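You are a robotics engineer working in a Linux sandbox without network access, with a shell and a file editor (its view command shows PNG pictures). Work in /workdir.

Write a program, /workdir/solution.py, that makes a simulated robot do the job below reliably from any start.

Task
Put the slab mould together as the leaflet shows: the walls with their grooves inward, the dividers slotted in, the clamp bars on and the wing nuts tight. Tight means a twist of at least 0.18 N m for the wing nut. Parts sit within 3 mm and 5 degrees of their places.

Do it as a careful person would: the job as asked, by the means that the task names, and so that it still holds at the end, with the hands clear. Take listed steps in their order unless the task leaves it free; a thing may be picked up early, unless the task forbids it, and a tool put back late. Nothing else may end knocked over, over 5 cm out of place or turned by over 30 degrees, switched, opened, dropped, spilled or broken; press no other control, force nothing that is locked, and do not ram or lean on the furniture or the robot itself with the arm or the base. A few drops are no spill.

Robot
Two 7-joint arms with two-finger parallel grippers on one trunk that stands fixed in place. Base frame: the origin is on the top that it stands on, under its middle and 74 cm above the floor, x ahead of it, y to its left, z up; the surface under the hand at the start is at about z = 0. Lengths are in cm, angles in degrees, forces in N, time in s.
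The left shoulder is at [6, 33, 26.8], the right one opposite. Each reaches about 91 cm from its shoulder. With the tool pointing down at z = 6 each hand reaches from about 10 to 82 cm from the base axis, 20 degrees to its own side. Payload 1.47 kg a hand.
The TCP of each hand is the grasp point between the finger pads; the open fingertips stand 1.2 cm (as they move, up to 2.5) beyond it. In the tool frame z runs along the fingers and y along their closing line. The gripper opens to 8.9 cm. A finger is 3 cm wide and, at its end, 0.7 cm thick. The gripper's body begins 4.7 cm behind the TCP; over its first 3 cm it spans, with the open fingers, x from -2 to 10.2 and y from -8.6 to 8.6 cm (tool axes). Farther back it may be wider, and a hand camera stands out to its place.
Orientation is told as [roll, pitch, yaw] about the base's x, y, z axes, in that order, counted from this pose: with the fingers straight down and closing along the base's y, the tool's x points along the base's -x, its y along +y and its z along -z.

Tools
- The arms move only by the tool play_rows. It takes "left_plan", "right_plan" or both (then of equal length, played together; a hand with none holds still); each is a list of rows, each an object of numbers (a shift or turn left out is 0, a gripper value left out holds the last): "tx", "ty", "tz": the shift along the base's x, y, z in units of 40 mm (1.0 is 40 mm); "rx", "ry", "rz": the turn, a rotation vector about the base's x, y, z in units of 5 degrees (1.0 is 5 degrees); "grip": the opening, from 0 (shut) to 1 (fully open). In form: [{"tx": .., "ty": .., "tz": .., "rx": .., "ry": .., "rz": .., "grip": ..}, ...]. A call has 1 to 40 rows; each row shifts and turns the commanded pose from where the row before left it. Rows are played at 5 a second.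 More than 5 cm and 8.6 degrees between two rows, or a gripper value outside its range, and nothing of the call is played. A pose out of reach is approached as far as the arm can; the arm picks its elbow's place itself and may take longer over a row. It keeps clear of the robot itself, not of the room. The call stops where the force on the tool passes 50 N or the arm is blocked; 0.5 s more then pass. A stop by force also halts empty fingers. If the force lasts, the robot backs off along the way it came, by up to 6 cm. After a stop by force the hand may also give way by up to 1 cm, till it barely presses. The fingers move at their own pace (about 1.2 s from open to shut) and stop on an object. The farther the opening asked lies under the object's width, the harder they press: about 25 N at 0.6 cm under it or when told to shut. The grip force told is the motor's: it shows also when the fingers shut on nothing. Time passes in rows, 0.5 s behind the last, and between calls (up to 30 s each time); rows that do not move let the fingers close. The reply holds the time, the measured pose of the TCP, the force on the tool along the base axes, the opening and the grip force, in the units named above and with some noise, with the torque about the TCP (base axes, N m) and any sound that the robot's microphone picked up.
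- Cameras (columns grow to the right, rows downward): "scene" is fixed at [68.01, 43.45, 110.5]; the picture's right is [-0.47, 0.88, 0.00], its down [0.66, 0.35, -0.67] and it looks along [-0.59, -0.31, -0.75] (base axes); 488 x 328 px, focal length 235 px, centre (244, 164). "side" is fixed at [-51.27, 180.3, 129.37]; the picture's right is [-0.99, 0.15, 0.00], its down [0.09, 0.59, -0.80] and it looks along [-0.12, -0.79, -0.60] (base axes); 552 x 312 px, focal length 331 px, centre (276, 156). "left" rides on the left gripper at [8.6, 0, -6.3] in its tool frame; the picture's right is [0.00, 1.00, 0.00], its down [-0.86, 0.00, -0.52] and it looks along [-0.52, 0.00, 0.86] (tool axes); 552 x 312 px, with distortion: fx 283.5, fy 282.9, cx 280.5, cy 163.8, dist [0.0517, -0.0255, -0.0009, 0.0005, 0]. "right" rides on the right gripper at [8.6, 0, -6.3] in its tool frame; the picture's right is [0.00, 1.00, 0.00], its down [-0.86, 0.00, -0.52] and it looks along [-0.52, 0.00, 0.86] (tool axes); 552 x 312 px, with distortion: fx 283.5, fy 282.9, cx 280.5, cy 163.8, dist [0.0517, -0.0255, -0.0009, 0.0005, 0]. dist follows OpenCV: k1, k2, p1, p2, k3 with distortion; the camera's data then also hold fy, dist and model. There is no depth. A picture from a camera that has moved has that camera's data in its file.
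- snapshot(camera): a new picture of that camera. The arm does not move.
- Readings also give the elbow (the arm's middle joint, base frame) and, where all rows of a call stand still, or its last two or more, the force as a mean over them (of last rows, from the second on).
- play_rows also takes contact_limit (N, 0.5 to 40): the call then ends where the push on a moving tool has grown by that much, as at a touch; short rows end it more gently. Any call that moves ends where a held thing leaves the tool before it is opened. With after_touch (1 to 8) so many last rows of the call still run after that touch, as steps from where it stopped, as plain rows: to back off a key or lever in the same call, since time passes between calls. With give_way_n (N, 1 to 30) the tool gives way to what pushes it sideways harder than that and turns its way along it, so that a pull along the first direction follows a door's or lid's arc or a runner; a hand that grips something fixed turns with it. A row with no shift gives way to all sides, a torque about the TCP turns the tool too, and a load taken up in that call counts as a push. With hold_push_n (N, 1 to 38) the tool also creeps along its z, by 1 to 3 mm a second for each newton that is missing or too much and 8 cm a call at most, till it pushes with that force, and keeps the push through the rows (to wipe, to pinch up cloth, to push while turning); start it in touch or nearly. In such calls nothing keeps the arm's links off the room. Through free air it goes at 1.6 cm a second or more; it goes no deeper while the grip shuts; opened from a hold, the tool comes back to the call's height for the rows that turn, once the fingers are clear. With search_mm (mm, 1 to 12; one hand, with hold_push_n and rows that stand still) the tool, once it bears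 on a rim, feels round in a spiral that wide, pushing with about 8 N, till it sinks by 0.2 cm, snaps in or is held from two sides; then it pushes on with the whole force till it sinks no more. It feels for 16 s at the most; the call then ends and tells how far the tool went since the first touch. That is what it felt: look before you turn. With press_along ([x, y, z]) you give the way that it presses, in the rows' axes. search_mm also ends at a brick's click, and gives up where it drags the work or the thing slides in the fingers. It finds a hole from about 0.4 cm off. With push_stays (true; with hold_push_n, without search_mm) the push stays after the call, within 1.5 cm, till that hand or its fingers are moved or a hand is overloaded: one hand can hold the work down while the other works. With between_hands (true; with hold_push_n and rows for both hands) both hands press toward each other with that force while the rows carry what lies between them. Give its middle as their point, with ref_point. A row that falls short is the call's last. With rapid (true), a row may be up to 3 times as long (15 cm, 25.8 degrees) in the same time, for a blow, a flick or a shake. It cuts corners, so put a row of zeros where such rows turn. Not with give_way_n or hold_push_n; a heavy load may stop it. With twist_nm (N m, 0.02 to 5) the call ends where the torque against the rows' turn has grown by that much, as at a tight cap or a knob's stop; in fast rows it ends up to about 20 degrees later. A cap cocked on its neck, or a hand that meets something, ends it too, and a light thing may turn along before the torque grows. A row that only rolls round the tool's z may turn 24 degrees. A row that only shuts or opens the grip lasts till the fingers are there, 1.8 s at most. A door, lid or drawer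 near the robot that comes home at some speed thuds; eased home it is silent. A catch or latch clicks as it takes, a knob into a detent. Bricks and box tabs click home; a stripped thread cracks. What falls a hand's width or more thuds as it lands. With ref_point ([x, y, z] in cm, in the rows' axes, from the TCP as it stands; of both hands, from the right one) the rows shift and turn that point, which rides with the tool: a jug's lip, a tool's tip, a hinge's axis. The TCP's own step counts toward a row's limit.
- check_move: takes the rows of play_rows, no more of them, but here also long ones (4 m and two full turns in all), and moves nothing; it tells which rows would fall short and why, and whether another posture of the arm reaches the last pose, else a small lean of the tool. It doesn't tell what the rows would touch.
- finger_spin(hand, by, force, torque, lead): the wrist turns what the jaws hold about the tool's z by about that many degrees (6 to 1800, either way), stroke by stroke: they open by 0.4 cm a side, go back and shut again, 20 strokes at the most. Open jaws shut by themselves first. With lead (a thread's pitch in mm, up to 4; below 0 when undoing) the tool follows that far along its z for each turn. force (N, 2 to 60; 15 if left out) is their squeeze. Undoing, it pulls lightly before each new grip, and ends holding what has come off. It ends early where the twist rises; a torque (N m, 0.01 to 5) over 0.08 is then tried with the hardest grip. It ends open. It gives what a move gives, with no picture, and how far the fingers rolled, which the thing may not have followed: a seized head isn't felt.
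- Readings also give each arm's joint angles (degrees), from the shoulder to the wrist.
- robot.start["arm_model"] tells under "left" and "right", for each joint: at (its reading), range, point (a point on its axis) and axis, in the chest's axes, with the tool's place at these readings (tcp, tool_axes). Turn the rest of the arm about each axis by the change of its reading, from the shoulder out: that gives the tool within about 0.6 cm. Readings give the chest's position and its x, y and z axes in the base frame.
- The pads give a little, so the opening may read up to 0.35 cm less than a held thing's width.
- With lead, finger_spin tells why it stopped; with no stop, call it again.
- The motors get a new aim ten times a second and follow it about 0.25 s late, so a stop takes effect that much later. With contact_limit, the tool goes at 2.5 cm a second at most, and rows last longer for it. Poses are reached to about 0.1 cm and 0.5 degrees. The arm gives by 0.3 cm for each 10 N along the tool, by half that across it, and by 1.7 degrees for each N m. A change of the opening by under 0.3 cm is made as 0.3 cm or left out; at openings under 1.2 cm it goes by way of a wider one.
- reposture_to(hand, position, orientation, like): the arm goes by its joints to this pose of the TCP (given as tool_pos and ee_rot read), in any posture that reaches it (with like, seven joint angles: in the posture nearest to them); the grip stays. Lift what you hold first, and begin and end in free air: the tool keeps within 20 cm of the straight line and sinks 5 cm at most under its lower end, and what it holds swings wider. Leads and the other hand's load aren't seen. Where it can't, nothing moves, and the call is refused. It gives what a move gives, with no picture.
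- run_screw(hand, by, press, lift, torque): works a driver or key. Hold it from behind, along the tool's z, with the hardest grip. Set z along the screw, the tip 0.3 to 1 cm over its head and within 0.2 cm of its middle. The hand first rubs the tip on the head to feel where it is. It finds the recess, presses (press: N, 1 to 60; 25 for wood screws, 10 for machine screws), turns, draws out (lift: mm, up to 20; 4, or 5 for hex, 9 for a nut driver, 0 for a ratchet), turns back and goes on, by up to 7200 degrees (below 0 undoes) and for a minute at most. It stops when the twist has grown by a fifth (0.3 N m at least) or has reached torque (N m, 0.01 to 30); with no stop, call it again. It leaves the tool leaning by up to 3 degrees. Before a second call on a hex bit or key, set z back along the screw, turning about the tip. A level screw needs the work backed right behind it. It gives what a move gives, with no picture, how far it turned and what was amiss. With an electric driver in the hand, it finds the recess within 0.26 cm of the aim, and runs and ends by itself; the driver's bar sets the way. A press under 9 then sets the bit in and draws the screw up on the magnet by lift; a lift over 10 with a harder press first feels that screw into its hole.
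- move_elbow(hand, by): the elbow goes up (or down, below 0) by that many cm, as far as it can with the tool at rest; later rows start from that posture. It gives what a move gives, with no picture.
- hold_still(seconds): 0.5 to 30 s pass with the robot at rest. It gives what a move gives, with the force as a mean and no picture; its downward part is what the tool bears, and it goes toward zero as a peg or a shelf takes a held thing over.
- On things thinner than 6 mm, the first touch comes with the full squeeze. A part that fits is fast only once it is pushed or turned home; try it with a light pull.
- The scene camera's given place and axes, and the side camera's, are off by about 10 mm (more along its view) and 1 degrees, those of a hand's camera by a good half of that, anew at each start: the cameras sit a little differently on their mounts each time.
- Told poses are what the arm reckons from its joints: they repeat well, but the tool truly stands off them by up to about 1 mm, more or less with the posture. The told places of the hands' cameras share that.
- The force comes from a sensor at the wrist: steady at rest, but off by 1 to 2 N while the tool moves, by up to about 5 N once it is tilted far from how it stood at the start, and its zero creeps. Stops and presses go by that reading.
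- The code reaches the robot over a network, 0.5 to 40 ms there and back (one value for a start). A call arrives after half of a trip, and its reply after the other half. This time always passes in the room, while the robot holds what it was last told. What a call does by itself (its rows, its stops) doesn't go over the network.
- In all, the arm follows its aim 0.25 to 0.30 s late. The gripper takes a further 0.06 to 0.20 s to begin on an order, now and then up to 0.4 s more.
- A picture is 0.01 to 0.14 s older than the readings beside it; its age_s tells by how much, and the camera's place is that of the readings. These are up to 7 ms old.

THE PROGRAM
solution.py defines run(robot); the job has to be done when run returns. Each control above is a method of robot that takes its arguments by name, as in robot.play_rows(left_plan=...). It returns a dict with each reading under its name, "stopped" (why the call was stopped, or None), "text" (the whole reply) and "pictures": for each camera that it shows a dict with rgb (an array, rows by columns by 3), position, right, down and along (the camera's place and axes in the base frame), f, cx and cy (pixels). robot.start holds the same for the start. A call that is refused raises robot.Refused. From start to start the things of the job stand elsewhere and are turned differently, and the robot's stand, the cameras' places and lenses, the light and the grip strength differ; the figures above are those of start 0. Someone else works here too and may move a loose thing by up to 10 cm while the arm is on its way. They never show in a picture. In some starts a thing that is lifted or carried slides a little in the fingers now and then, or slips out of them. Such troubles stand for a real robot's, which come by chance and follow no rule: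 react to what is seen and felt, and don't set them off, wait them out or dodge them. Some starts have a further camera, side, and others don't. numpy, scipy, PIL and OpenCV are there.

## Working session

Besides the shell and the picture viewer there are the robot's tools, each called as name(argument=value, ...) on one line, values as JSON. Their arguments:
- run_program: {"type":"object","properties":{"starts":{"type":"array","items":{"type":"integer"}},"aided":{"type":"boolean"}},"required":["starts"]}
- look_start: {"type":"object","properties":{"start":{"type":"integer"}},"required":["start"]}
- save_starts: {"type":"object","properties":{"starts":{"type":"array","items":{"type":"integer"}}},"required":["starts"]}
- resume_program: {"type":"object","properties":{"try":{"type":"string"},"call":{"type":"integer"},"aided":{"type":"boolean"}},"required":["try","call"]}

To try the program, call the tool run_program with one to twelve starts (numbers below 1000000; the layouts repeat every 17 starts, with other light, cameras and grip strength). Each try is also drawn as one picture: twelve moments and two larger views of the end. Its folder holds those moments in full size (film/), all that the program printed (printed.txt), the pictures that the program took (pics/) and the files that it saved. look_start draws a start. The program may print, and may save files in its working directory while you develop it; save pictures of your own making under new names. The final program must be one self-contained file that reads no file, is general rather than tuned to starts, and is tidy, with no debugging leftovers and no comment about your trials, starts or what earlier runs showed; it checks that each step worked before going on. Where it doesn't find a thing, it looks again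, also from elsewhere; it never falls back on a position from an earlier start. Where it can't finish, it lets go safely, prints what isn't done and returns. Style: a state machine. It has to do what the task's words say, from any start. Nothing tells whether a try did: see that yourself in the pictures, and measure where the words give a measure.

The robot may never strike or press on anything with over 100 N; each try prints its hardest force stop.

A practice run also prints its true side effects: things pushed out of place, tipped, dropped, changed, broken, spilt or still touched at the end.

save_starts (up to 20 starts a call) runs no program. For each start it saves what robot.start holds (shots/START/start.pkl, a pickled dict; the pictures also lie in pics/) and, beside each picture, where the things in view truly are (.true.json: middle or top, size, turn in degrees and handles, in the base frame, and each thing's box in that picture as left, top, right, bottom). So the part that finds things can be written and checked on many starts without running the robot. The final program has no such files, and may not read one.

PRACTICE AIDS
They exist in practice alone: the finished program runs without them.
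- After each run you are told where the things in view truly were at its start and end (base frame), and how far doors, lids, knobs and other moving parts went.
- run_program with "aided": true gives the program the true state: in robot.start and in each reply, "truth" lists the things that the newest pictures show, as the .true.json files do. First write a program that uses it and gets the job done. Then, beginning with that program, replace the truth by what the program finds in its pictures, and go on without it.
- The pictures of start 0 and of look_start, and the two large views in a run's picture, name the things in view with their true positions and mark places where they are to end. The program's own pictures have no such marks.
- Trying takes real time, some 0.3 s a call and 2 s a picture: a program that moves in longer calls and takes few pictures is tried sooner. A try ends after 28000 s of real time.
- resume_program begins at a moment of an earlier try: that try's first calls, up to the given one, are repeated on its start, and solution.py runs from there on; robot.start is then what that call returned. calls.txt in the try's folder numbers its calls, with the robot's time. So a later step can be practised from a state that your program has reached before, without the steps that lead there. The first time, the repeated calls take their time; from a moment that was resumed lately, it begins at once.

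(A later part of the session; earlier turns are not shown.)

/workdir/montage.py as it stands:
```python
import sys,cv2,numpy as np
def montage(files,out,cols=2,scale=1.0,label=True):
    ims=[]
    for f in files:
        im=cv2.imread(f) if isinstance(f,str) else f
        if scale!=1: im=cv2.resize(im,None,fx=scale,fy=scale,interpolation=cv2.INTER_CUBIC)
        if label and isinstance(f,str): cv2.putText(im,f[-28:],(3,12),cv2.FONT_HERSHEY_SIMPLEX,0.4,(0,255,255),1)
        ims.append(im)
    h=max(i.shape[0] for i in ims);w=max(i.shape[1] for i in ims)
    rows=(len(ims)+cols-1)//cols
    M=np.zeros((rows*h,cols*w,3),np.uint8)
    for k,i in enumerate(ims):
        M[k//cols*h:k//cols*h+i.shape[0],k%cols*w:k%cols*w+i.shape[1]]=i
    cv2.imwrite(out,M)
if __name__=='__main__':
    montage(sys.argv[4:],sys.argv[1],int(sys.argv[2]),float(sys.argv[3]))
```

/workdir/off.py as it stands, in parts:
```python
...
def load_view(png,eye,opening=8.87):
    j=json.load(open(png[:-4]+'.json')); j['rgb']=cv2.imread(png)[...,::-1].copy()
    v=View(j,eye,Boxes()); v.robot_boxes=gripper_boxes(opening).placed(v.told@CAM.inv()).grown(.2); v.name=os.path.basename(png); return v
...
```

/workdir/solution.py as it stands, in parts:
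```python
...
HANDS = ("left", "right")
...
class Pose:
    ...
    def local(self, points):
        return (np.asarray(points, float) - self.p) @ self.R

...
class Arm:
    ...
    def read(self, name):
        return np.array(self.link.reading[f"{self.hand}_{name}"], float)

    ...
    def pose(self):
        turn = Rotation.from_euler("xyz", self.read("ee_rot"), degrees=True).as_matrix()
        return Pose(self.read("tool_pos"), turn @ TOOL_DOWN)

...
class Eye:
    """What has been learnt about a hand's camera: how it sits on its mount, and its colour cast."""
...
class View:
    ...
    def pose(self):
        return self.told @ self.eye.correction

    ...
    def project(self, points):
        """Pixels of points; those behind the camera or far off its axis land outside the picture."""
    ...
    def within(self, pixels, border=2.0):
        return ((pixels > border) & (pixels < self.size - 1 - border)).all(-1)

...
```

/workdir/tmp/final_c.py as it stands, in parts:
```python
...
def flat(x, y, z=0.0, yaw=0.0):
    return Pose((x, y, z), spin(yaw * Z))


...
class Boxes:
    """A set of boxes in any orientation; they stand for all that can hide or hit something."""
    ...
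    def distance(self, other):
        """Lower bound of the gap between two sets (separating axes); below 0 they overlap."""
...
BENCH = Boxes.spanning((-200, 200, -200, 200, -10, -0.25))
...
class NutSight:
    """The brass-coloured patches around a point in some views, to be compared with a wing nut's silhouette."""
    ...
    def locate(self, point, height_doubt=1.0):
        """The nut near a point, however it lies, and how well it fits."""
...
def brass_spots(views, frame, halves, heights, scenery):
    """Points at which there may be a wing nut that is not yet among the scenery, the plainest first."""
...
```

View /workdir/runs/050_start307/film.png

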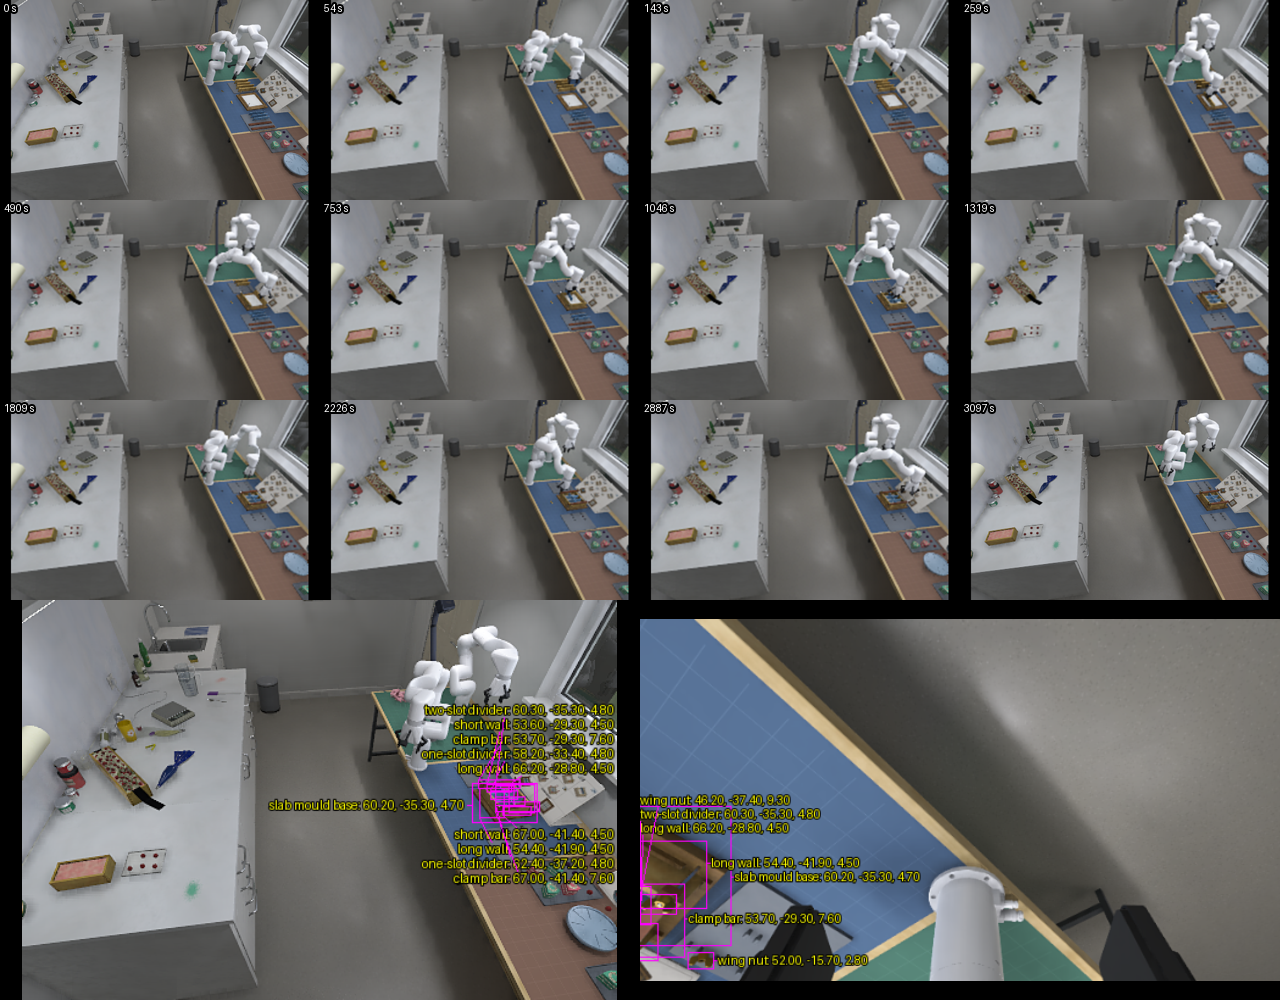

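```bash
cd /workdir && sed -n 1,80p off.py; sed -n 1075,1420p solution.py
```

```text
import sys,json,glob,os,pickle,time
exec(open('/workdir/tmp/lib.py').read())
log=print
from montage import montage
np.set_printoptions(precision=3,suppress=True,linewidth=200)
CAM=Pose([8.64,0,-6.24],np.c_[[0,1,0],[-.8552,0,-.5182],[-.5182,0,.8552]])
def load_view(png,eye,opening=8.87):
    j=json.load(open(png[:-4]+'.json')); j['rgb']=cv2.imread(png)[...,::-1].copy()
    v=View(j,eye,Boxes()); v.robot_boxes=gripper_boxes(opening).placed(v.told@CAM.inv()).grown(.2); v.name=os.path.basename(png); return v
def draw(v,things,k=2,reach=1.5,gamma=.8,others=()):
    im=cv2.resize(((v.rgb[...,::-1]/255.)**gamma*255).astype(np.uint8),None,fx=k,fy=k,interpolation=cv2.INTER_CUBIC)
    c=v.colours()
    for t in things:
        m=Match(v,c,t,joined(o.boxes for o in list(things)+list(others) if o is not t).grown(.15),reach)
        for p,h in zip(v.project(m.points),m.hits):
            cv2.circle(im,tuple(((p+.5)*k-.5).round().astype(int)),1 if k>2 else 0,(0,255,0) if h else (0,0,255),-1)
    return im
def edge_report(views,thing,others=()):
    """mean outward offset in cm for every straight edge"""
    o=thing.outline(); key=np.round(np.c_[o.outward,(o.points*o.outward).sum(1),o.points[:,2]],2); acc={}
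    for v in views:
        m=Match(v,v.colours(),thing,joined(x.boxes for x in others if x is not thing).grown(.15),2)
        rate=(m.pull*(o.outward[m.index]@thing.pose.R.T)).sum(1)
        for i,d,r,s in zip(m.index,m.offset,rate,m.strength):
            if s>3: acc.setdefault(tuple(key[i]),[]).append((d/r,d))
    for k,a in sorted(acc.items()):
        a=np.array(a)
        if len(a)>8: print('  n',np.array(k[:2]),'at',k[3],'z',k[4],'N',len(a),'cm %.3f px %.2f mad %.2f'%(np.median(a[:,0]),np.median(a[:,1]),np.median(abs(a[:,1]-np.median(a[:,1])))))
class FakeRobot:
    def __init__(s,start): s.start=start
def load_shots(path,eyes=None):
    D=pickle.load(open(path,'rb')); link=Link(FakeRobot(D['start'])); arms=[Arm(link,h) for h in HANDS]
    eyes=eyes or {h:Eye() for h in HANDS}; V=[]
    for s in D['shots']:
        link.reading.update(s['reading']); a=arms[HANDS.index(s['hand'])]; o=arms[1-HANDS.index(s['hand'])]
        fingers=finger_boxes(a.opening)
        v=View(s['picture'],eyes[s['hand']],TRUNK+o.boxes()+a.pedestal+fingers.placed(a.pose).grown(.15)); v.hand=s['hand']; v.truth=s['reading'].get('truth',[]); v.tag=s.get('tag'); v.tool=a.pose; V.append(v)
    return V,eyes,arms,D
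def gray(a,k=1):
    lo,hi=np.percentile(a,[.2,99.9]); im=np.clip((a-lo)/(hi-lo),0,1)*255
    return cv2.resize(cv2.cvtColor(im.astype(np.uint8),cv2.COLOR_GRAY2BGR),None,fx=k,fy=k)
def all_truth(V):
    T=[]
    for v in V:
        for t in v.truth:
            if not any(t['name']==u['name'] and np.allclose(t['centre'],u['centre'],atol=.3) for u in T): T.append(t)
    return T
import base64,zlib,io
def state_of(run,call,link=None):
    S=pickle.load(open(f'runs/{run}/states.pkl','rb'))
    class U(pickle.Unpickler):
        def persistent_load(s,k): return link if k=='link' else None if k=='view' else globals()[k]
    return U(io.BytesIO(zlib.decompress(base64.b64decode(S[call])))).load()[0]
def load_run(run,call):
    job=state_of(run,call); V,eyes,arms,D=load_shots(f'runs/{run}/shots.pkl',{a.hand:a.eye for a in job.arms})
    for a in job.arms: a.link=arms[0].link
    return V,job

def job_at(run,call):
    D=pickle.load(open(f'runs/{run}/shots.pkl','rb')); link=Link(FakeRobot(D['start'])); job=state_of(run,call,link)
    link.reading.update(getattr(job,'reading',{})); upgrade(job); return job
def put(arm,pose,opening=None):
    r=arm.link.reading; r[arm.hand+'_tool_pos']=pose.p; r[arm.hand+'_ee_rot']=Rotation.from_matrix(pose.R@TOOL_DOWN).as_euler('xyz',degrees=True); r[arm.hand+'_joint angles']=arm.chain.solve(pose,True)
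    if opening is not None: r[arm.hand+'_gripper_width']=opening

def upgrade(job):
    room=job.room
    room.__dict__.setdefault('chance',np.random.default_rng(0)); room.__dict__.setdefault('cautious',True)
    for a in job.arms: a.__dict__.setdefault('balked',False); a.__dict__.setdefault('wary',False); c=functools.partial(Boxes.column,*a.chain.shoulder[:2]); a.stem=c(6.4,0,1.5)+c(5,0,33)
    m=room.mould
    if m:
        m.__dict__.setdefault('untried',[m.steps[-1][c] for c in (0,3,1,2)]*2)
        for p in m.places: p.home=THREAD_TOP if p.kind is NUT else p.pose.p[2]
    job.__dict__.setdefault('resume_at',job.choose); job.__dict__.setdefault('pushes',0); job.__dict__.setdefault('new_plans',0)
    if job.plan: job.plan.__dict__.setdefault('troubles',0)
    if m:
        m.__dict__.setdefault('in_doubt',False)
        for p in m.places: p.__dict__.setdefault('rightings',0); p.__dict__.setdefault('spoilt',False)
    if job.plan: job.plan.__dict__.setdefault('misses',0); job.plan.__dict__.setdefault('push',None)
    if m:
        thing = Thing(kind, pose.raised(-kind.height))
        fit(views, [Group([thing], LOOSE)], scenery, reaches=FINE)
        thing = right_way_round(views, thing, kinds, [Z], scenery)
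        group = Group([thing], LOOSE)
        fit(views, [group], scenery, reaches=FINE)
        apart = joined(other.boxes for other in scenery).distance(thing.boxes) > -0.1
        if score > 0.15 and group.found and apart:
            found.append(thing)
    return found


class Holder:
    """The holder of a row of parts: a plate with pegs, which begins by the rim's width before the first part."""

    def __init__(self, parts, bench, width, rim):
        first = min(parts, key=lambda part: abs(bench.local(part.pose.p)[0]))
        frame = flat(*first.pose.p, heading(first.pose.R[:, 0] * np.sign(first.pose.R[:, 0] @ bench.R[:, 1])))
        away = -np.sign(frame.local(bench.p)[1])
        near, far = -rim * away, (width - rim) * away
        self.boxes = Boxes.spanning((-17, 11, near, far, -HOLDER_TOP, -0.1)).placed(frame)
        for part in parts:
            half = part.kind.width / 2 + 0.65
            pegs = [(x - 0.75, x + 0.75, -half, half, 0, 1.1) for x in (-5.5, 5.5)]
            self.boxes += Boxes.spanning(*pegs).placed(part.pose)
        self.free_spots = list(frame([(x, y, 0) for x in (-14, -11.5, 0) for y in np.linspace(near, far, 5)[1:-1]]))
        self.beyond = Boxes.spanning((-22, 16, far + 3.5 * away, far + 60 * away, -HOLDER_TOP, 5.4)).placed(frame)


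# ---------------------------------------------------------------- finding wing nuts

def goldness(colours):
    red, green, blue = np.moveaxis(colours, -1, 0)
    return np.clip(((np.minimum(red, green) - blue) / (np.maximum(red, green) + 8) - 0.2) / 0.2, 0, 1)


def nearest_views(views, point, blockers, count):
    """The nearest views that show a point."""
    showing = [view for view in views if view.within(view.project(point), 10)
               and not (blockers + view.robot_boxes).hide(point[None], view.pose.p)[0]]
    return sorted(showing, key=lambda view: np.linalg.norm(point - view.pose.p))[:count]


class NutSight:
    """The brass-coloured patches around a point in some views, to be compared with a wing nut's silhouette."""

    SIDE, PITCH = 40, 0.17

    def __init__(self, views, point, blockers):
        self.views = nearest_views(views, point, blockers, 6)
        grid = np.stack(np.meshgrid(*[np.arange(self.SIDE) - (self.SIDE - 1) / 2] * 2), -1)
        self.frames, gold, trust = [], [], []
        for view in self.views:
            distance = view.pose.local(point)[2]
            centre, scale = view.project(point), self.PITCH * view.focal[0] / distance
            pixels = centre + scale * grid
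            self.frames.append((centre, scale))
            gold.append(sample(goldness(view.colours(0.4)), pixels))
            glare = cv2.dilate((view.rgb[..., :2].min(2) > 235) * np.float32(1), np.ones((3, 3)))
            clear = (0.3 * view.free_mask() + 0.7 * view.free_mask(blockers)) * (1 - glare)
            trust.append(sample(clear, pixels) * min(1, 25 / distance))
        self.gold, self.trust = np.array(gold), np.array(trust)

    def silhouettes(self, pose):
        images = np.zeros((len(self.views), 3 * self.SIDE, 3 * self.SIDE), np.float32)
        corners = pose(NUT_PIECES)
        for image, view, (centre, scale) in zip(images, self.views, self.frames):
            for piece in ((view.project(corners) - centre) / scale + self.SIDE / 2) * 3 - 0.5:
                cv2.fillConvexPoly(image, cv2.convexHull((16 * piece).round().astype(np.int32)), 1.0, shift=4)
        return np.array([cv2.resize(image, None, fx=1 / 3, fy=1 / 3, interpolation=cv2.INTER_AREA) for image in images])

    def weighed(self, images, blur):
        return np.ravel([cv2.GaussianBlur(image, (0, 0), blur) for image in images * self.trust])

    def misfit(self, pose, blur):
        return self.weighed(self.silhouettes(pose) - self.gold, blur)

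    def quality(self, pose):
        """Overlap of the silhouettes and the brass colour in and around them."""
        shapes = self.silhouettes(pose)
        near = np.array([cv2.dilate(shape, np.ones((9, 9))) for shape in shapes]) * self.trust
        both, either = np.minimum(shapes, self.gold) * near, np.maximum(shapes, self.gold) * near
        return float(both.sum() / max(either.sum(), 1))

    def without_rims(self, rates, pose, blur):
        """Takes out of the rates what a soft picture could mimic: it makes the brass look thinner."""
        rims = np.array([shape - cv2.erode(shape, None) for shape in self.silhouettes(pose)])
        for alone in np.eye(len(rims), dtype=np.float32):
            rim = self.weighed(rims * alone[:, None, None], blur)
            rates = rates - np.outer(rim, rim @ rates) / (rim @ rim + 1e-3)
        return rates

    def adjust(self, start, doubt, frame=None, blurs=(3, 2, 1.2, 0.8, 0.8, 0.8)):
        """The nut's pose that fits best near a given one; the doubt holds 3 shifts and 3 turns in a frame."""
        probes, total = np.array([0.08] * 3 + [4.0] * 3), np.zeros(6)
        frame = frame or flat(*start(NUT.middle), start.yaw)

        def posed(step):
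            return frame @ Pose(step[:3], spin(step[3:])) @ frame.inv() @ start

        for blur in blurs:
            misfit = self.misfit(posed(total), blur)
            rates = np.array([self.misfit(posed(total + probe), blur) - misfit for probe in np.diag(probes)]).T / probes
            if blur < 1:
                rates = self.without_rims(rates, posed(total), blur)
            stiffness = np.maximum(doubt, 1e-3) ** -2 / blur
            total -= np.linalg.solve(rates.T @ rates + np.diag(stiffness), rates.T @ misfit + stiffness * total)
        return posed(total)

    def locate(self, point, height_doubt=1.0):
        """The nut near a point, however it lies, and how well it fits."""
        def resting(middle, yaw, tilt):
            return Pose(middle, spin(yaw * Z) @ spin(tilt * X)).backed(NUT.height / 2)

        point = self.adjust(resting(point, 0, 115), (1, 1, height_doubt, 0, 0, 0), blurs=(5, 4, 4))(NUT.middle)
        starts = []
        for tilt, count in (115, 4), (0, 3):
            poses = [resting(point, yaw, tilt) for yaw in range(0, 360, 20)]
            starts += sorted(poses, key=lambda pose: np.linalg.norm(self.misfit(pose, 1.5)))[:count]
        pose = max((self.adjust(start, (1, 1, height_doubt, 12, 12, 30)) for start in starts), key=self.quality)
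        return self.quality(pose), Thing(NUT, pose)


def apart_from_nuts(point, things):
    return all(np.linalg.norm(thing.middle - point) > 2.2 for thing in things if thing.kind is NUT)


def brass_spots(views, frame, halves, heights, scenery):
    """Points at which there may be a wing nut that is not yet among the scenery, the plainest first."""
    blockers, peaks = joined(thing.boxes for thing in scenery), []
    for height in heights:
        plan = TopView(views, goldness, frame.at_height(height), halves, 0.25, blockers.above(height))
        blobs = cv2.GaussianBlur(plan.values, (0, 0), 3) - cv2.GaussianBlur(plan.values, (0, 0), 10)
        for _ in range(10):
            _, best, _, at = cv2.minMaxLoc(blobs)
            cv2.circle(blobs, at, 9, 0.0, -1)
            peaks.append((best, plan.place(*at)))
    return [point for strength, point in sorted(peaks, key=lambda each: -each[0])
            if strength > 0.12 and apart_from_nuts(point, scenery)][:12]


def find_nuts(views, spots, scenery):
    """The wing nuts that the views show at some spots."""
    blockers, found = joined(thing.boxes for thing in scenery), []
    for spot in spots:
        sight = NutSight(views, spot, blockers)
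        if len(sight.views) >= 2 and apart_from_nuts(spot, found):
            quality, nut = sight.locate(spot)
            resting = blockers.distance(nut.boxes) > -0.5 and (blockers + BENCH).distance(nut.boxes) < 1.5
            if quality > 0.55 and resting and apart_from_nuts(nut.middle, found + scenery):
                nut.views = sight.views
                found.append(nut)
    return found


# ---------------------------------------------------------------- finding parts that have fallen or been moved

def anneal(score, start, spread, rounds=12, count=300):
    """The best pose near a given one, by a narrowing random search; the spread holds 3 shifts and 3 turns."""
    chance = np.random.default_rng(0)
    mean, root = np.zeros(6), np.diag(np.array(spread, float))
    for _ in range(rounds):
        steps = mean + chance.standard_normal((count, 6)) @ root.T
        steps[0] = mean
        turns = Rotation.from_rotvec(steps[:, 3:], degrees=True).as_matrix()
        scores = score(start(steps[:, :3]), start.R @ turns)
        elite = steps[np.argsort(-scores)[:count // 10]]
        root = np.linalg.cholesky(0.7 * np.cov(elite.T) + 0.3 * root @ root.T + 1e-8 * np.eye(6))
        mean = elite.mean(0)
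    return scores.max(), start @ Pose(mean[:3], spin(mean[3:]))


def face_scorer(views, kind, width, depth, blur):
    """Scores poses of a part's middle by how much its upper face, so wide, outshines what lies around it."""
    feature, inset = tinted(kind.outlines[0].tint[0]), min(2 * blur, width / 2)
    images = [cv2.GaussianBlur(feature(view.colours()), (0, 0), 6 * blur) for view in views]
    masks = [view.free_mask() for view in views]
    edge = [(x, side * width / 2, 0, side) for x in np.linspace(-0.45, 0.45, 9) * kind.length for side in (1, -1)]
    edge += [(side * kind.length / 2, y * width, side, 0) for y in (-0.25, 0, 0.25) for side in (1, -1)]
    edge, outward = (np.c_[half, np.zeros(len(edge))] for half in np.hsplit(np.array(edge), 2))
    probes = np.r_[edge - inset * outward, edge + 2 * blur * outward] + depth / 2 * Z

    def score(centres, axes):
        points = centres[:, None] + probes @ axes.transpose(0, 2, 1)
        total = weight = 0.0
        for view, image, mask in zip(views, images, masks):
            pixels = view.project(points)
            inside, outside = np.hsplit(sample(image, pixels), 2)
            free = np.minimum(*np.hsplit(sample(mask, pixels), 2))
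            total, weight = total + free * np.tanh((inside - outside) / 0.3), weight + free
        return (total / (weight + 1)).mean(1)
    return score


ANYHOW = (1.0, 1.0, 1.0, 15.0, 6.0, 4.0)


def fit_anyhow(views, kind, pose, scenery):
    """The fit of a part that may lie in any way, from a pose near it."""
    thing = Thing(kind, pose)
    fit(views, [Group([thing], ANYHOW, pose.backed(-kind.height / 2))], scenery)
    thing = right_way_round(views, thing, [kind], [X, Y, Z], scenery)
    group = Group([thing], ANYHOW, thing.pose.backed(-kind.height / 2))
    fit(views, [group], scenery, reaches=FINE)
    return group


def find_stray(views, kind, point, radius, scenery, fixtures, targets):
    """A list of at most one part that is not yet among the scenery; it may lie anyhow, or sit in a target."""
    blockers = joined(thing.boxes for thing in scenery) + BENCH
    feature, trials = tinted(kind.outlines[0].tint[0]), []
    plans = [TopView(views, feature, flat(*point[:2], height), (radius + 12,) * 2, 0.2)
             for height in np.arange(1, 13, 1.6)]
    seats = [target.backed(-kind.height / 2) for target in targets]
    for quarter, width, depth in ((0, kind.width, kind.height), (90, kind.height, kind.width)):
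        seeds = [seed for plan in plans
                 for seed in plan.search(strip_pattern(kind.length, 0.85 * width), np.arange(0, 180, 3), 4)]
        seeds = [pose.backed(depth / 2) for _, pose in sorted(seeds, key=lambda seed: -seed[0])]
        seeds = [pose for pose in seeds
                 if all(np.linalg.norm((pose.p - thing.middle)[:2]) > 1 for thing in scenery[1:])]
        rough, fine = (face_scorer(views, kind, width, depth, blur) for blur in (0.4, 0.2))
        seeds = [anneal(rough, seed, (1.0, 0.6, 1.0, 20 if width > 2 else 3, 7, 3), 7, 200)[1] for seed in seeds[:10]]
        for seed in seeds + ([] if quarter else seats):
            score, pose = anneal(fine, seed, (0.3, 0.2, 0.3, 8 if width > 2 else 3, 2, 1), 6, 150)
            trials.append((score, (pose @ Pose(R=spin(quarter * X))).backed(kind.height / 2)))
    fits = [(score, fit_anyhow(views, kind, pose, scenery))
            for score, pose in sorted(trials, key=lambda trial: -trial[0])[:6]]
    score, best = max(fits, key=lambda each: each[1].quality)
    if 0.45 < best.quality < 0.9:  # only some edges agree, so the part may lie rolled about one of them
        pose, edges = best.things[0].pose, best.things[0].boxes.corners()[0, :4]
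        fits += [(score, fit_anyhow(views, kind, pose.turned(roll * pose.R[:, 0], edge), scenery))
                 for edge in edges for roll in (14, -14)]
    found = []
    for score, group in fits:
        thing = group.things[0]
        seated = any(np.all(np.abs(seat.local(thing.middle)) < (1.0, 0.6, 5.0)) for seat in seats)
        overlap = 1.1 if min(group.quality, group.ends_quality) > 0.7 else 0.35  # it may have pushed its neighbour
        resting = blockers.distance(thing.boxes) > -overlap and (blockers + fixtures).distance(thing.boxes) < 1.3
        placed = seated or resting and group.spread[:3].max() < 0.4
        if group.found and placed and notch_evidence(views, thing, scenery) > 0.07:
            thing.views = views
            found.append((score + group.quality, thing))
    return [thing for _, thing in sorted(found, key=lambda each: -each[0])[:1]]


# ---------------------------------------------------------------- following a part whose pose is nearly known

def refit(thing, views, doubt, frame, scenery=()):
    """Moves a part to where the views show it, by the doubt in a frame; tells whether they do.

    The end of a long part has several edges, so other places along its length are tried too;
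    they must fit clearly better.
    """
    others = [other for other in scenery if other is not thing]
    if thing.kind is NUT:
        sight = NutSight(views, thing.middle, joined(other.boxes for other in others))
        if not sight.views:
            return False
        pose = sight.adjust(thing.pose, doubt, frame)
        found = sight.quality(pose) > 0.5
    else:
        count, trials = min(4, int(10 * doubt[0])), []
        for shift in 0.2 * np.arange(-count, count + 1):
            group = Group([Thing(thing.kind, thing.pose @ Pose(shift * X))], doubt, frame)
            fit(views, [group], others, reaches=COARSE[bool(shift):])
            trials.append((group.quality + group.ends_quality - 0.25 * bool(shift), group))
        group = max(trials, key=lambda trial: trial[0])[1]
        pose, found = group.things[0].pose, group.found
    if found:
        thing.pose = pose
    return found


def relocate(thing, view, scenery):
    """Takes a close view of a resting part into account; tells whether the part may still be there."""
    if thing.kind is NUT:
        blockers = joined(other.boxes for other in scenery if other is not thing)
        if not nearest_views([view], thing.middle, blockers, 1):
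            return True
        sight = NutSight([view] + thing.views, thing.middle, blockers)
        if len(sight.views) > 1:
            before, thing.pose, thing.views = thing.pose, sight.locate(thing.middle, 0.3)[1].pose, sight.views
            thing.relabel(before.R)
    return refit(thing, [view], (1, 1, 0.03, 0, 0, 3), thing.stance, scenery)


# ---------------------------------------------------------------- the mould

STROKE_OPENING, STROKE_LIFT = 4.4, 4.0


class Place:
    """Where a part belongs on the base. From the entry height down to its home, it has only a fine play.

    The rests are spots (x, y, z, turn) of the mould on which the part can stand level for a moment, the best first.
    """

    def __init__(self, kind, pose, entry, rests):
        self.kind, self.pose, self.entry, self.rests = kind, pose, entry, rests
        self.home = THREAD_TOP if kind is NUT else pose.p[2]
        self.turns = range(0, 360, 30) if kind is NUT else (0,) if kind.grooves else (0, 180)
        self.sweep = range(0, -211, -30) if kind is NUT else (0,)
        self.thing, self.rightings, self.spoilt = None, 0, False


def leaflet_steps():
    """The places of the parts, step by step as the leaflet shows them."""
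    sides, bar_top = (1, -1), RIM + BAR.height
    return [[Place(LONG_WALL, flat(0, 8.8 * side, PLATE_TOP, 90 + 90 * side), PLATE_TOP + 0.8,
                   [(0, y * side, FLOOR_TOP, 0) for y in (5, 0, 7)]) for side in sides],
            [Place(SHORT_WALL, flat(9.0 * side, 0, PLATE_TOP, 90 * side), RIM,
                   [(0.8 * side, 0, FLOOR_TOP, turn) for turn in (45, -45, 90, -90)]) for side in sides],
            [Place(TWO_SLOT, flat(0, 0, FLOOR_TOP), RIM,
                   [(x, y, RIM, 0) for x in (0, 4, -4) for y in (8.9, -8.9)]
                   + [(0, 0, FLOOR_TOP, turn) for turn in (45, -45)])],
            [Place(ONE_SLOT, flat(CELL * side, 0, FLOOR_TOP, 90), RIM,
                   [(x * side, y, RIM, 0) for x in (5.7, 0, -5.7) for y in (4.4, -4.4)]) for side in sides],
            [Place(BAR, flat(9.0 * side, 0, RIM, 90), STUD_TOP, [(x * side, 0, RIM, 0) for x in (5.75, 0, -5.75)])
             for side in sides],
            [Place(NUT, flat(x, y, bar_top), STUD_TOP, [(x, y - 3 * np.sign(y), bar_top, 0)]) for x, y in STUDS]]


class Mould:
    """The base and the parts that have been put on it. Each wing nut is tried for tightness twice, crosswise."""

    def __init__(self, pose):
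        self.base = Thing(BASE, pose)
        self.level, self.in_doubt = 0.0, False
        self.steps = leaflet_steps()
        self.untried = [self.steps[-1][corner] for corner in (0, 3, 1, 2)] * 2

    @property
    def places(self):
        return [place for step in self.steps for place in step]

    @property
    def things(self):
        return [self.base] + [place.thing for place in self.places if place.thing]

    def depth(self, point):
        """How far a point lies inside the mould's edge, as seen from above."""
        return 11 - np.abs(self.base.pose.local(point)[:2]).max()

    def open_places(self):
        """The empty places of the first step that isn't done."""
        return next(filter(None, ([place for place in step if not place.thing] for step in self.steps)), [])
```

```bash
cd /workdir && grep -nE "^BENCH|^HOLDER_TOP|^NUT |^NUT_" solution.py; cat > t70.py <<'E'
exec(open('off.py').read())
eyes={h:Eye() for h in HANDS}
P=np.array([52.0,-15.7,2.8]); ims=[]; V=[]
for p in sorted(glob.glob('runs/050_start307/pics/*.png'),key=lambda s:int(os.path.basename(s).split('_')[0])):
    n,c=os.path.basename(p)[:-4].split('_')
    if c not in HANDS or int(n)<1350: continue
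    v=load_view(p,eyes[c]); px=v.project(P); d=np.linalg.norm(P-v.pose.p)
    if v.within(px,30) and v.pose.local(P)[2]>0:
        print(n,c,px,d); V.append(v)
        x,y=px.astype(int); im=cv2.copyMakeBorder(v.rgb[...,::-1],50,50,50,50,0)[y:y+100,x:x+100]; im=cv2.resize(im,None,fx=2.5,fy=2.5); cv2.putText(im,n+c[0],(2,14),0,.5,(0,0,255)); ims.append(im)
ims=ims[:25]
while len(ims)%5: ims.append(ims[0]*0)
cv2.imwrite('tmp/a.png',np.vstack([np.hstack(ims[i:i+5]) for i in range(0,len(ims),5)]))
E
python t70.py; cat build.sh
```

```text
209:BENCH = Boxes.spanning((-200, 200, -200, 200, -10, -0.25))
532:HOLDER_TOP = 0.8
668:NUT = wing_nut()
669:NUT_PIECES = nut_pieces()
670:NUT_POINTS = np.array([(a + b) / 2 for piece in NUT_PIECES
2072:NUT_PECKS = [np.zeros(3)] + [radius * direction(angle) for radius, step in ((0.13, 60), (0.26, 30))
1378 right [204.849 170.565] 28.509398450335638
1381 right [261.229  94.781] 24.298693380509164
1384 right [355.685 141.616] 26.882365967302803
1387 right [317.032 216.871] 31.261588251398873
1395 left [205.185  50.792] 14.260974721245386
1409 right [245.325 216.067] 31.17307973235882
1425 right [292.732 171.826] 27.542643300888894
1429 right [276.82  178.679] 28.012043838320686
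1432 right [267.789 164.142] 27.200305145347176
1434 right [279.108 158.794] 26.619844101722308
1436 right [280.997 157.443] 22.12882509307713
1439 right [277.278 161.992] 22.396689487511317
1442 right [283.573 163.481] 22.37370331438227
1444 right [280.62  177.583] 20.361512713941465
1447 right [279.858 171.571] 20.135401659763335
1450 right [279.235 176.538] 20.36445432610459
1459 left [116.923  91.81 ] 29.686769780493126
1473 right [419.939 202.039] 35.376124717102634
1476 right [128.196  74.609] 28.600115384382633
1484 right [265.735 278.154] 41.5351297096807
1486 right [280.606 160.63 ] 22.365634352729636
1489 right [280.313 162.116] 22.43034551673246
1492 right [280.516 161.336] 22.30413638767482
1494 right [276.369 174.567] 20.28570679074308
1497 right [279.823 173.951] 20.290463277116174
1500 right [284.23 175.94] 20.301785635751354
1502 right [422.354 228.389] 41.21300765535076
1505 right [148.754 240.184] 41.977376049486466
1511 right [287.621 154.199] 21.97225068125703
1514 right [269.138 159.598] 22.288586765427723
1517 right [284.163 170.326] 22.84547219910326
1519 right [308.562 149.476] 19.24921037341532
1522 right [314.636 193.05 ] 21.391178088174573
1525 right [268.179 208.02 ] 22.08183642725396
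1536 right [387.604 216.726] 34.879624424583476
1539 right [135.619 176.91 ] 33.08594263429712
1549 right [58.279 73.838] 31.302456772592144
1552 right [316.23  264.305] 39.035094466390106
1554 right [201.215 140.95 ] 30.706951981595306
1557 right [345.828 117.003] 31.087323783175677
1560 right [289.081 226.961] 36.671413935107545
1562 right [280.974 161.799] 22.236566731399883
1565 right [280.974 160.604] 22.266088565349772
1568 right [280.789 161.886] 22.340675907411573
1570 right [306.411 241.733] 35.90038718454162
1573 right [113.378  83.922] 29.235692227139076
1584 right [ 80.569 246.689] 46.88658763441844
1586 right [248.351 199.932] 31.53308262761508
1589 right [213.646  52.037] 25.488438555549063
1592 right [375.691 120.615] 27.961811457772185
1597 right [59.53  77.247] 31.465984808996524
1600 right [318.58 263.96] 39.05632087127511
1616 right [121.637 262.468] 43.20860215281211
1620 right [519.143 201.732] 40.566874417435706
1622 right [516.165 212.312] 41.61148399180207
1625 right [108.104 259.499] 43.63389278989442
1654 right [516.647 271.228] 49.670488219867536
1671 right [231.073 129.316] 27.22922143580312
1674 right [309.808  94.257] 25.822403064006263
1677 right [297.766 169.247] 29.0757579436891
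1679 right [229.851 199.731] 31.86278236438243
1682 right [382.184 155.98 ] 29.435476894387154
#!/bin/bash
# usage: build.sh [extra dev files]; without extras: the final program (log lines stripped)
cd /workdir
if [ $# -eq 0 ]; then cat src/*.py | grep -v '^\s*log(' > solution.py; else cat src/*.py "$@" > solution.py; fi
cat src/*.py > tmp/lib.py
```

View /workdir/tmp/end.png

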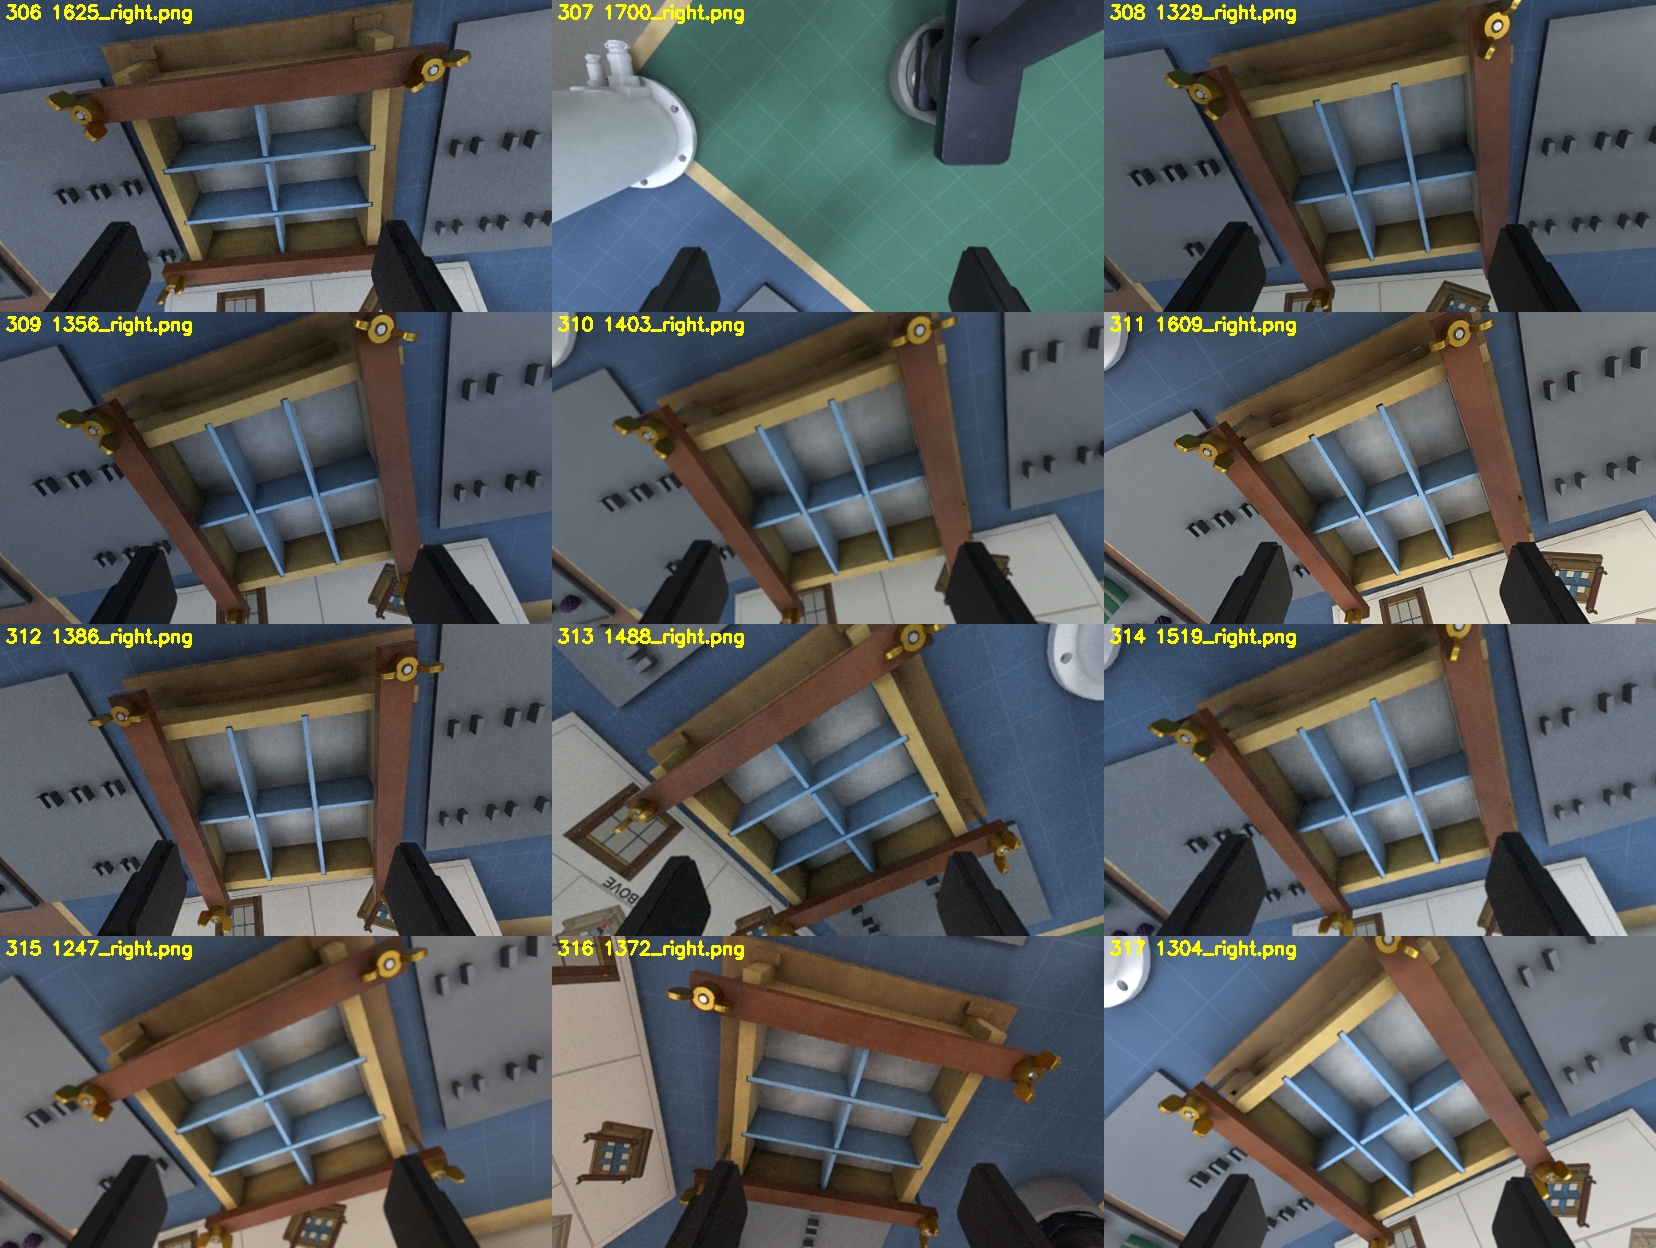

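View /workdir/tmp/a.png

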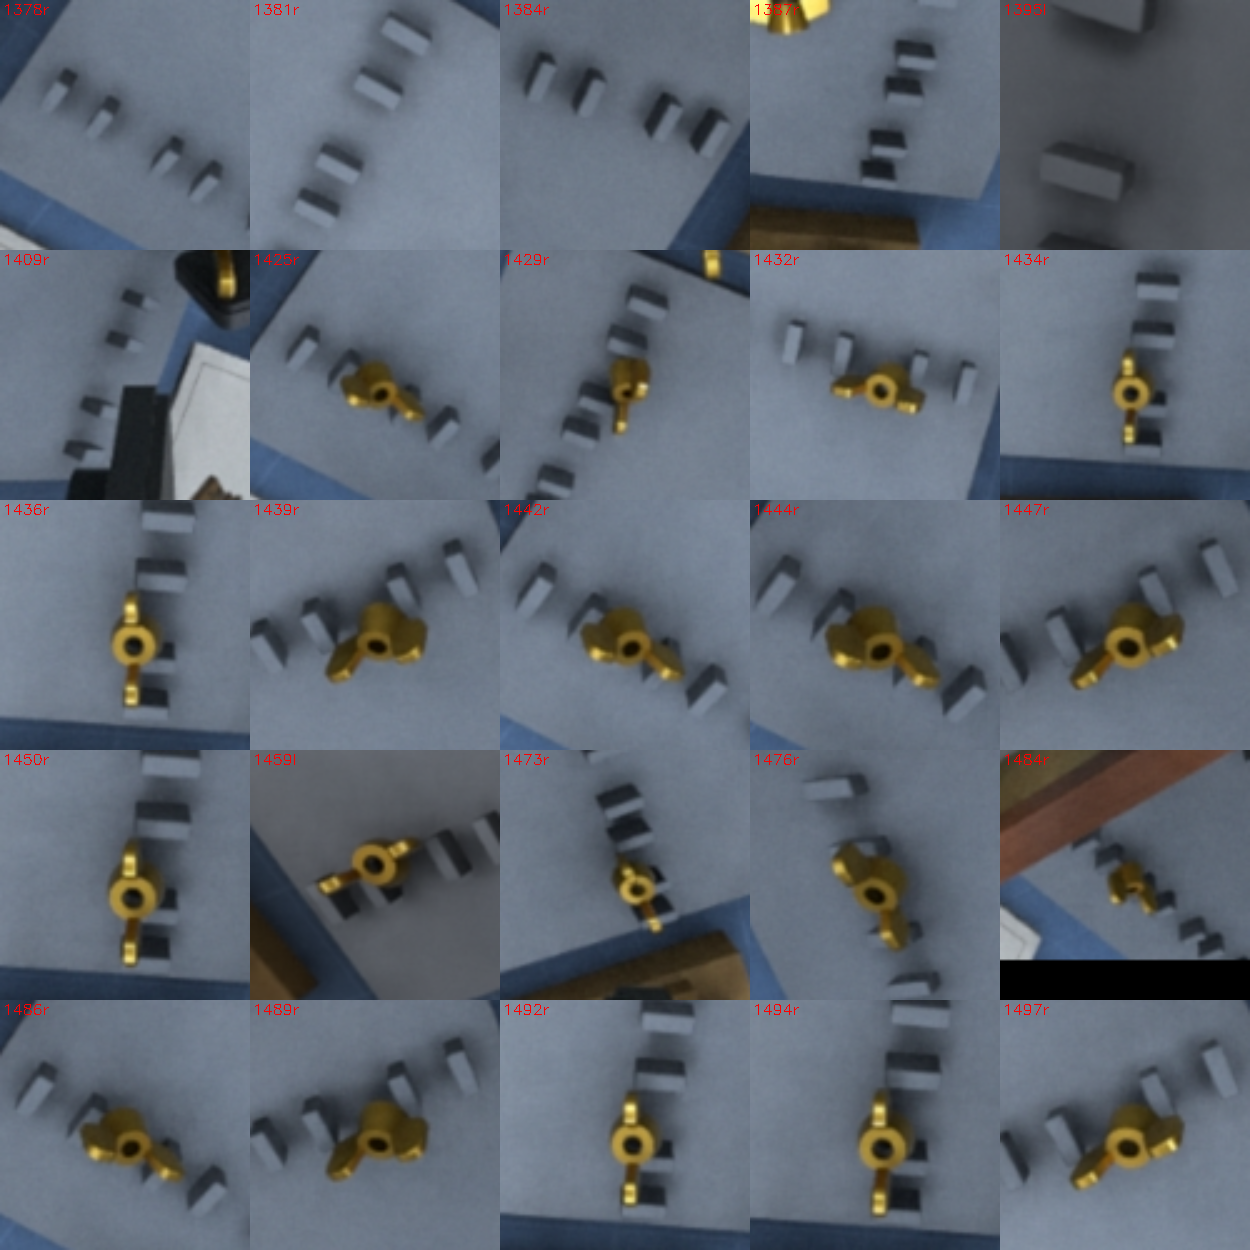

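```bash
cd /workdir && cat >> t70.py <<'E'
for names in (('1425','1429','1432','1434'),('1436','1439','1442'),('1444','1447','1450','1425'),('1486','1489','1492')):
    W=[v for v in V if v.name.split('_')[0] in names]
    sp=brass_spots(W,flat(50,-14),(15,15),(0.9,3.2,8.5),[])
    s=NutSight(W,sp[0],Boxes()); q,n=s.locate(sp[0])
    print(sp[0],'q',q,n.middle,n.pose.R[:,2],'gap to bench',BENCH.distance(n.boxes))
E
python t70.py | tail -4; grep -n "find_nuts(" src/*.py; grep -n "def obstacles" -A32 src/g_room.py; grep -n "def scene" -A8 src/g_room.py; grep -n "def effort" -A40 src/g_room.py
```

```text
   brass [(0.42, [52.0, -15.8, 3.2]), (0.24, [58.5, -21.8, 3.2]), (0.22, [65.0, -16.5, 3.2]), (0.21, [61.0, -20.5, 8.5]), (0.2, [51.5, -19.0, 8.5])]
[ 52.   -15.75   3.2 ] q 0.6635932103255778 [ 51.916 -15.686   4.062] [-0.321  0.068  0.945] gap to bench 2.977256540885144
   brass [(0.44, [52.2, -15.8, 3.2]), (0.36, [61.0, -29.0, 0.9]), (0.35, [46.5, -29.0, 8.5]), (0.33, [57.2, -29.0, 0.9]), (0.31, [65.0, -17.2, 3.2])]
[ 52.25 -15.75   3.2 ] q 0.6895993947982788 [ 52.035 -15.652   3.988] [-0.296  0.096  0.951] gap to bench 2.9285961819819075
src/f_nuts.py:116:def find_nuts(views, spots, scenery):
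src/h_job.py:135:        room.loose += find_nuts(self.views, spots, room.things)
src/h_job.py:214:        found = find_nuts(views, spots, things)
src/h_job.py:219:            if nuts := find_nuts(views + close, [spot], things):
40:    def obstacles(self, arm, without=(), other_arm=True):
41-        """Everything that this arm could hit; the other arm may be left out if it is to be parked."""
42-        other = self.other(arm)
43-        boxes = self.scene(without) + (self.other_work if self.cautious else Boxes())
44-        boxes += other.pedestal + Boxes.column(*other.chain.shoulder[:2], 12.5, 17, 36)
45-        return boxes + other.boxes(1.5) if other_arm else boxes
46-
47-    @staticmethod
48-    def clearance(arm, joints, hand_boxes, obstacles):
49-        hand = hand_boxes.placed(arm.chain.frames(joints)[0])
50-        return min(hand.distance(obstacles + arm.stem.grown(0.4) + BEHIND_TRUNK),
51-                   arm.chain.links(joints).distance(obstacles) + 1.0)
52-
53-    def gap(self, arm, pose, hand_boxes, obstacles, joint_margin=None):
54-        """Clearance of an arm with its tool at a pose; minus infinity where it can't get there."""
55-        joints = arm.chain.solve(pose)
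56-        if joints is None or arm.chain.margin(joints) < (joint_margin or self.joint_margin):
57-            return -math.inf
58-        return self.clearance(arm, joints, hand_boxes, obstacles)
59-
60-    def effort(self, arm, pose, opening, thing=None, approach=7):
61-        """How awkward it is to come down to a pose with the fingers open; infinite where it can't be done."""
62-        hand = gripper_boxes(opening, 0.7 if self.cautious else 0.15)
63-        obstacles = self.obstacles(arm, [thing], other_arm=False)
64-        if any(self.gap(arm, via, hand, obstacles) < 0.1 for via in (pose, pose.raised(2.5))):
65-            return math.inf
66-        clearance = self.gap(arm, pose.backed(approach), hand, obstacles)
67-        if clearance < 0.5:
68-            return math.inf
69-        joints = arm.chain.solve(pose)
70-        return max(0, 30 - arm.chain.margin(joints)) / 6 + max(0, 3 - clearance) / 2 + abs(joints[3] - 120) / 60
71-
72-    @staticmethod
36:    def scene(self, without=()):
37-        """The bench and all that stands on it, but for the arms."""
38-        return BENCH + TRUNK + self.fixtures + joined(thing.boxes for thing in self.things if thing not in without)
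39-
40-    def obstacles(self, arm, without=(), other_arm=True):
41-        """Everything that this arm could hit; the other arm may be left out if it is to be parked."""
42-        other = self.other(arm)
43-        boxes = self.scene(without) + (self.other_work if self.cautious else Boxes())
44-        boxes += other.pedestal + Boxes.column(*other.chain.shoulder[:2], 12.5, 17, 36)
60:    def effort(self, arm, pose, opening, thing=None, approach=7):
61-        """How awkward it is to come down to a pose with the fingers open; infinite where it can't be done."""
62-        hand = gripper_boxes(opening, 0.7 if self.cautious else 0.15)
63-        obstacles = self.obstacles(arm, [thing], other_arm=False)
64-        if any(self.gap(arm, via, hand, obstacles) < 0.1 for via in (pose, pose.raised(2.5))):
65-            return math.inf
66-        clearance = self.gap(arm, pose.backed(approach), hand, obstacles)
67-        if clearance < 0.5:
68-            return math.inf
69-        joints = arm.chain.solve(pose)
70-        return max(0, 30 - arm.chain.margin(joints)) / 6 + max(0, 3 - clearance) / 2 + abs(joints[3] - 120) / 60
71-
72-    @staticmethod
73-    def within_reach(arm, pose):
74-        """The pose, drawn toward the shoulder if it would stretch the arm."""
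75-        inward = unit((arm.chain.shoulder - pose.p) * [1, 1, 0])
76-        for pull in np.arange(0, 20, 1.5):
77-            joints = arm.chain.solve(pose.moved(pull * inward))
78-            if joints is not None and joints[3] > 36:
79-                return pose.moved(pull * inward)
80-        return pose
81-
82-    @staticmethod
83-    def plain_routes(arm, goal):
84-        """Straight to the goal; or up, across and down, the lowest first."""
85-        start, chain = arm.pose, arm.chain
86-        arc = chain.arc(chain.solve(start, loosely=True), chain.solve(goal))
87-        shares = np.linspace(0, 1, len(arc) + 2)[1:-1]
88-        chord = [Pose(start.p + share * (goal.p - start.p), via.R) for share, via in zip(shares, arc)]
89-        inward = [via.moved(12 * math.sin(math.pi * share) * unit((chain.shoulder - via.p) * [1, 1, 0]))
90-                  for share, via in zip(shares, arc)]
91-        yield [], chord, []
92-        for height, track in itertools.product(np.arange(max(start.p[2], goal.p[2]), 52, 4.0), (chord, arc, inward)):
93-            yield descent(height, start)[::-1], [via.at_height(height) for via in track], descent(height, goal)
94-
95-    def winding_route(self, first, last, is_free):
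96-        """Joint angles along a free way, or None: two trees of paths grow toward each other from its ends."""
97-        def branches(path, aim):
98-            count = math.ceil(np.linalg.norm((aim - path[-1]) * LEVERS) / 2.5)
99-            steps = list(itertools.takewhile(is_free, np.linspace(path[-1], aim, count + 1)[1:]))
100-            return [path + steps[:length] for length in range(len(steps) + 1)], len(steps) == count
```

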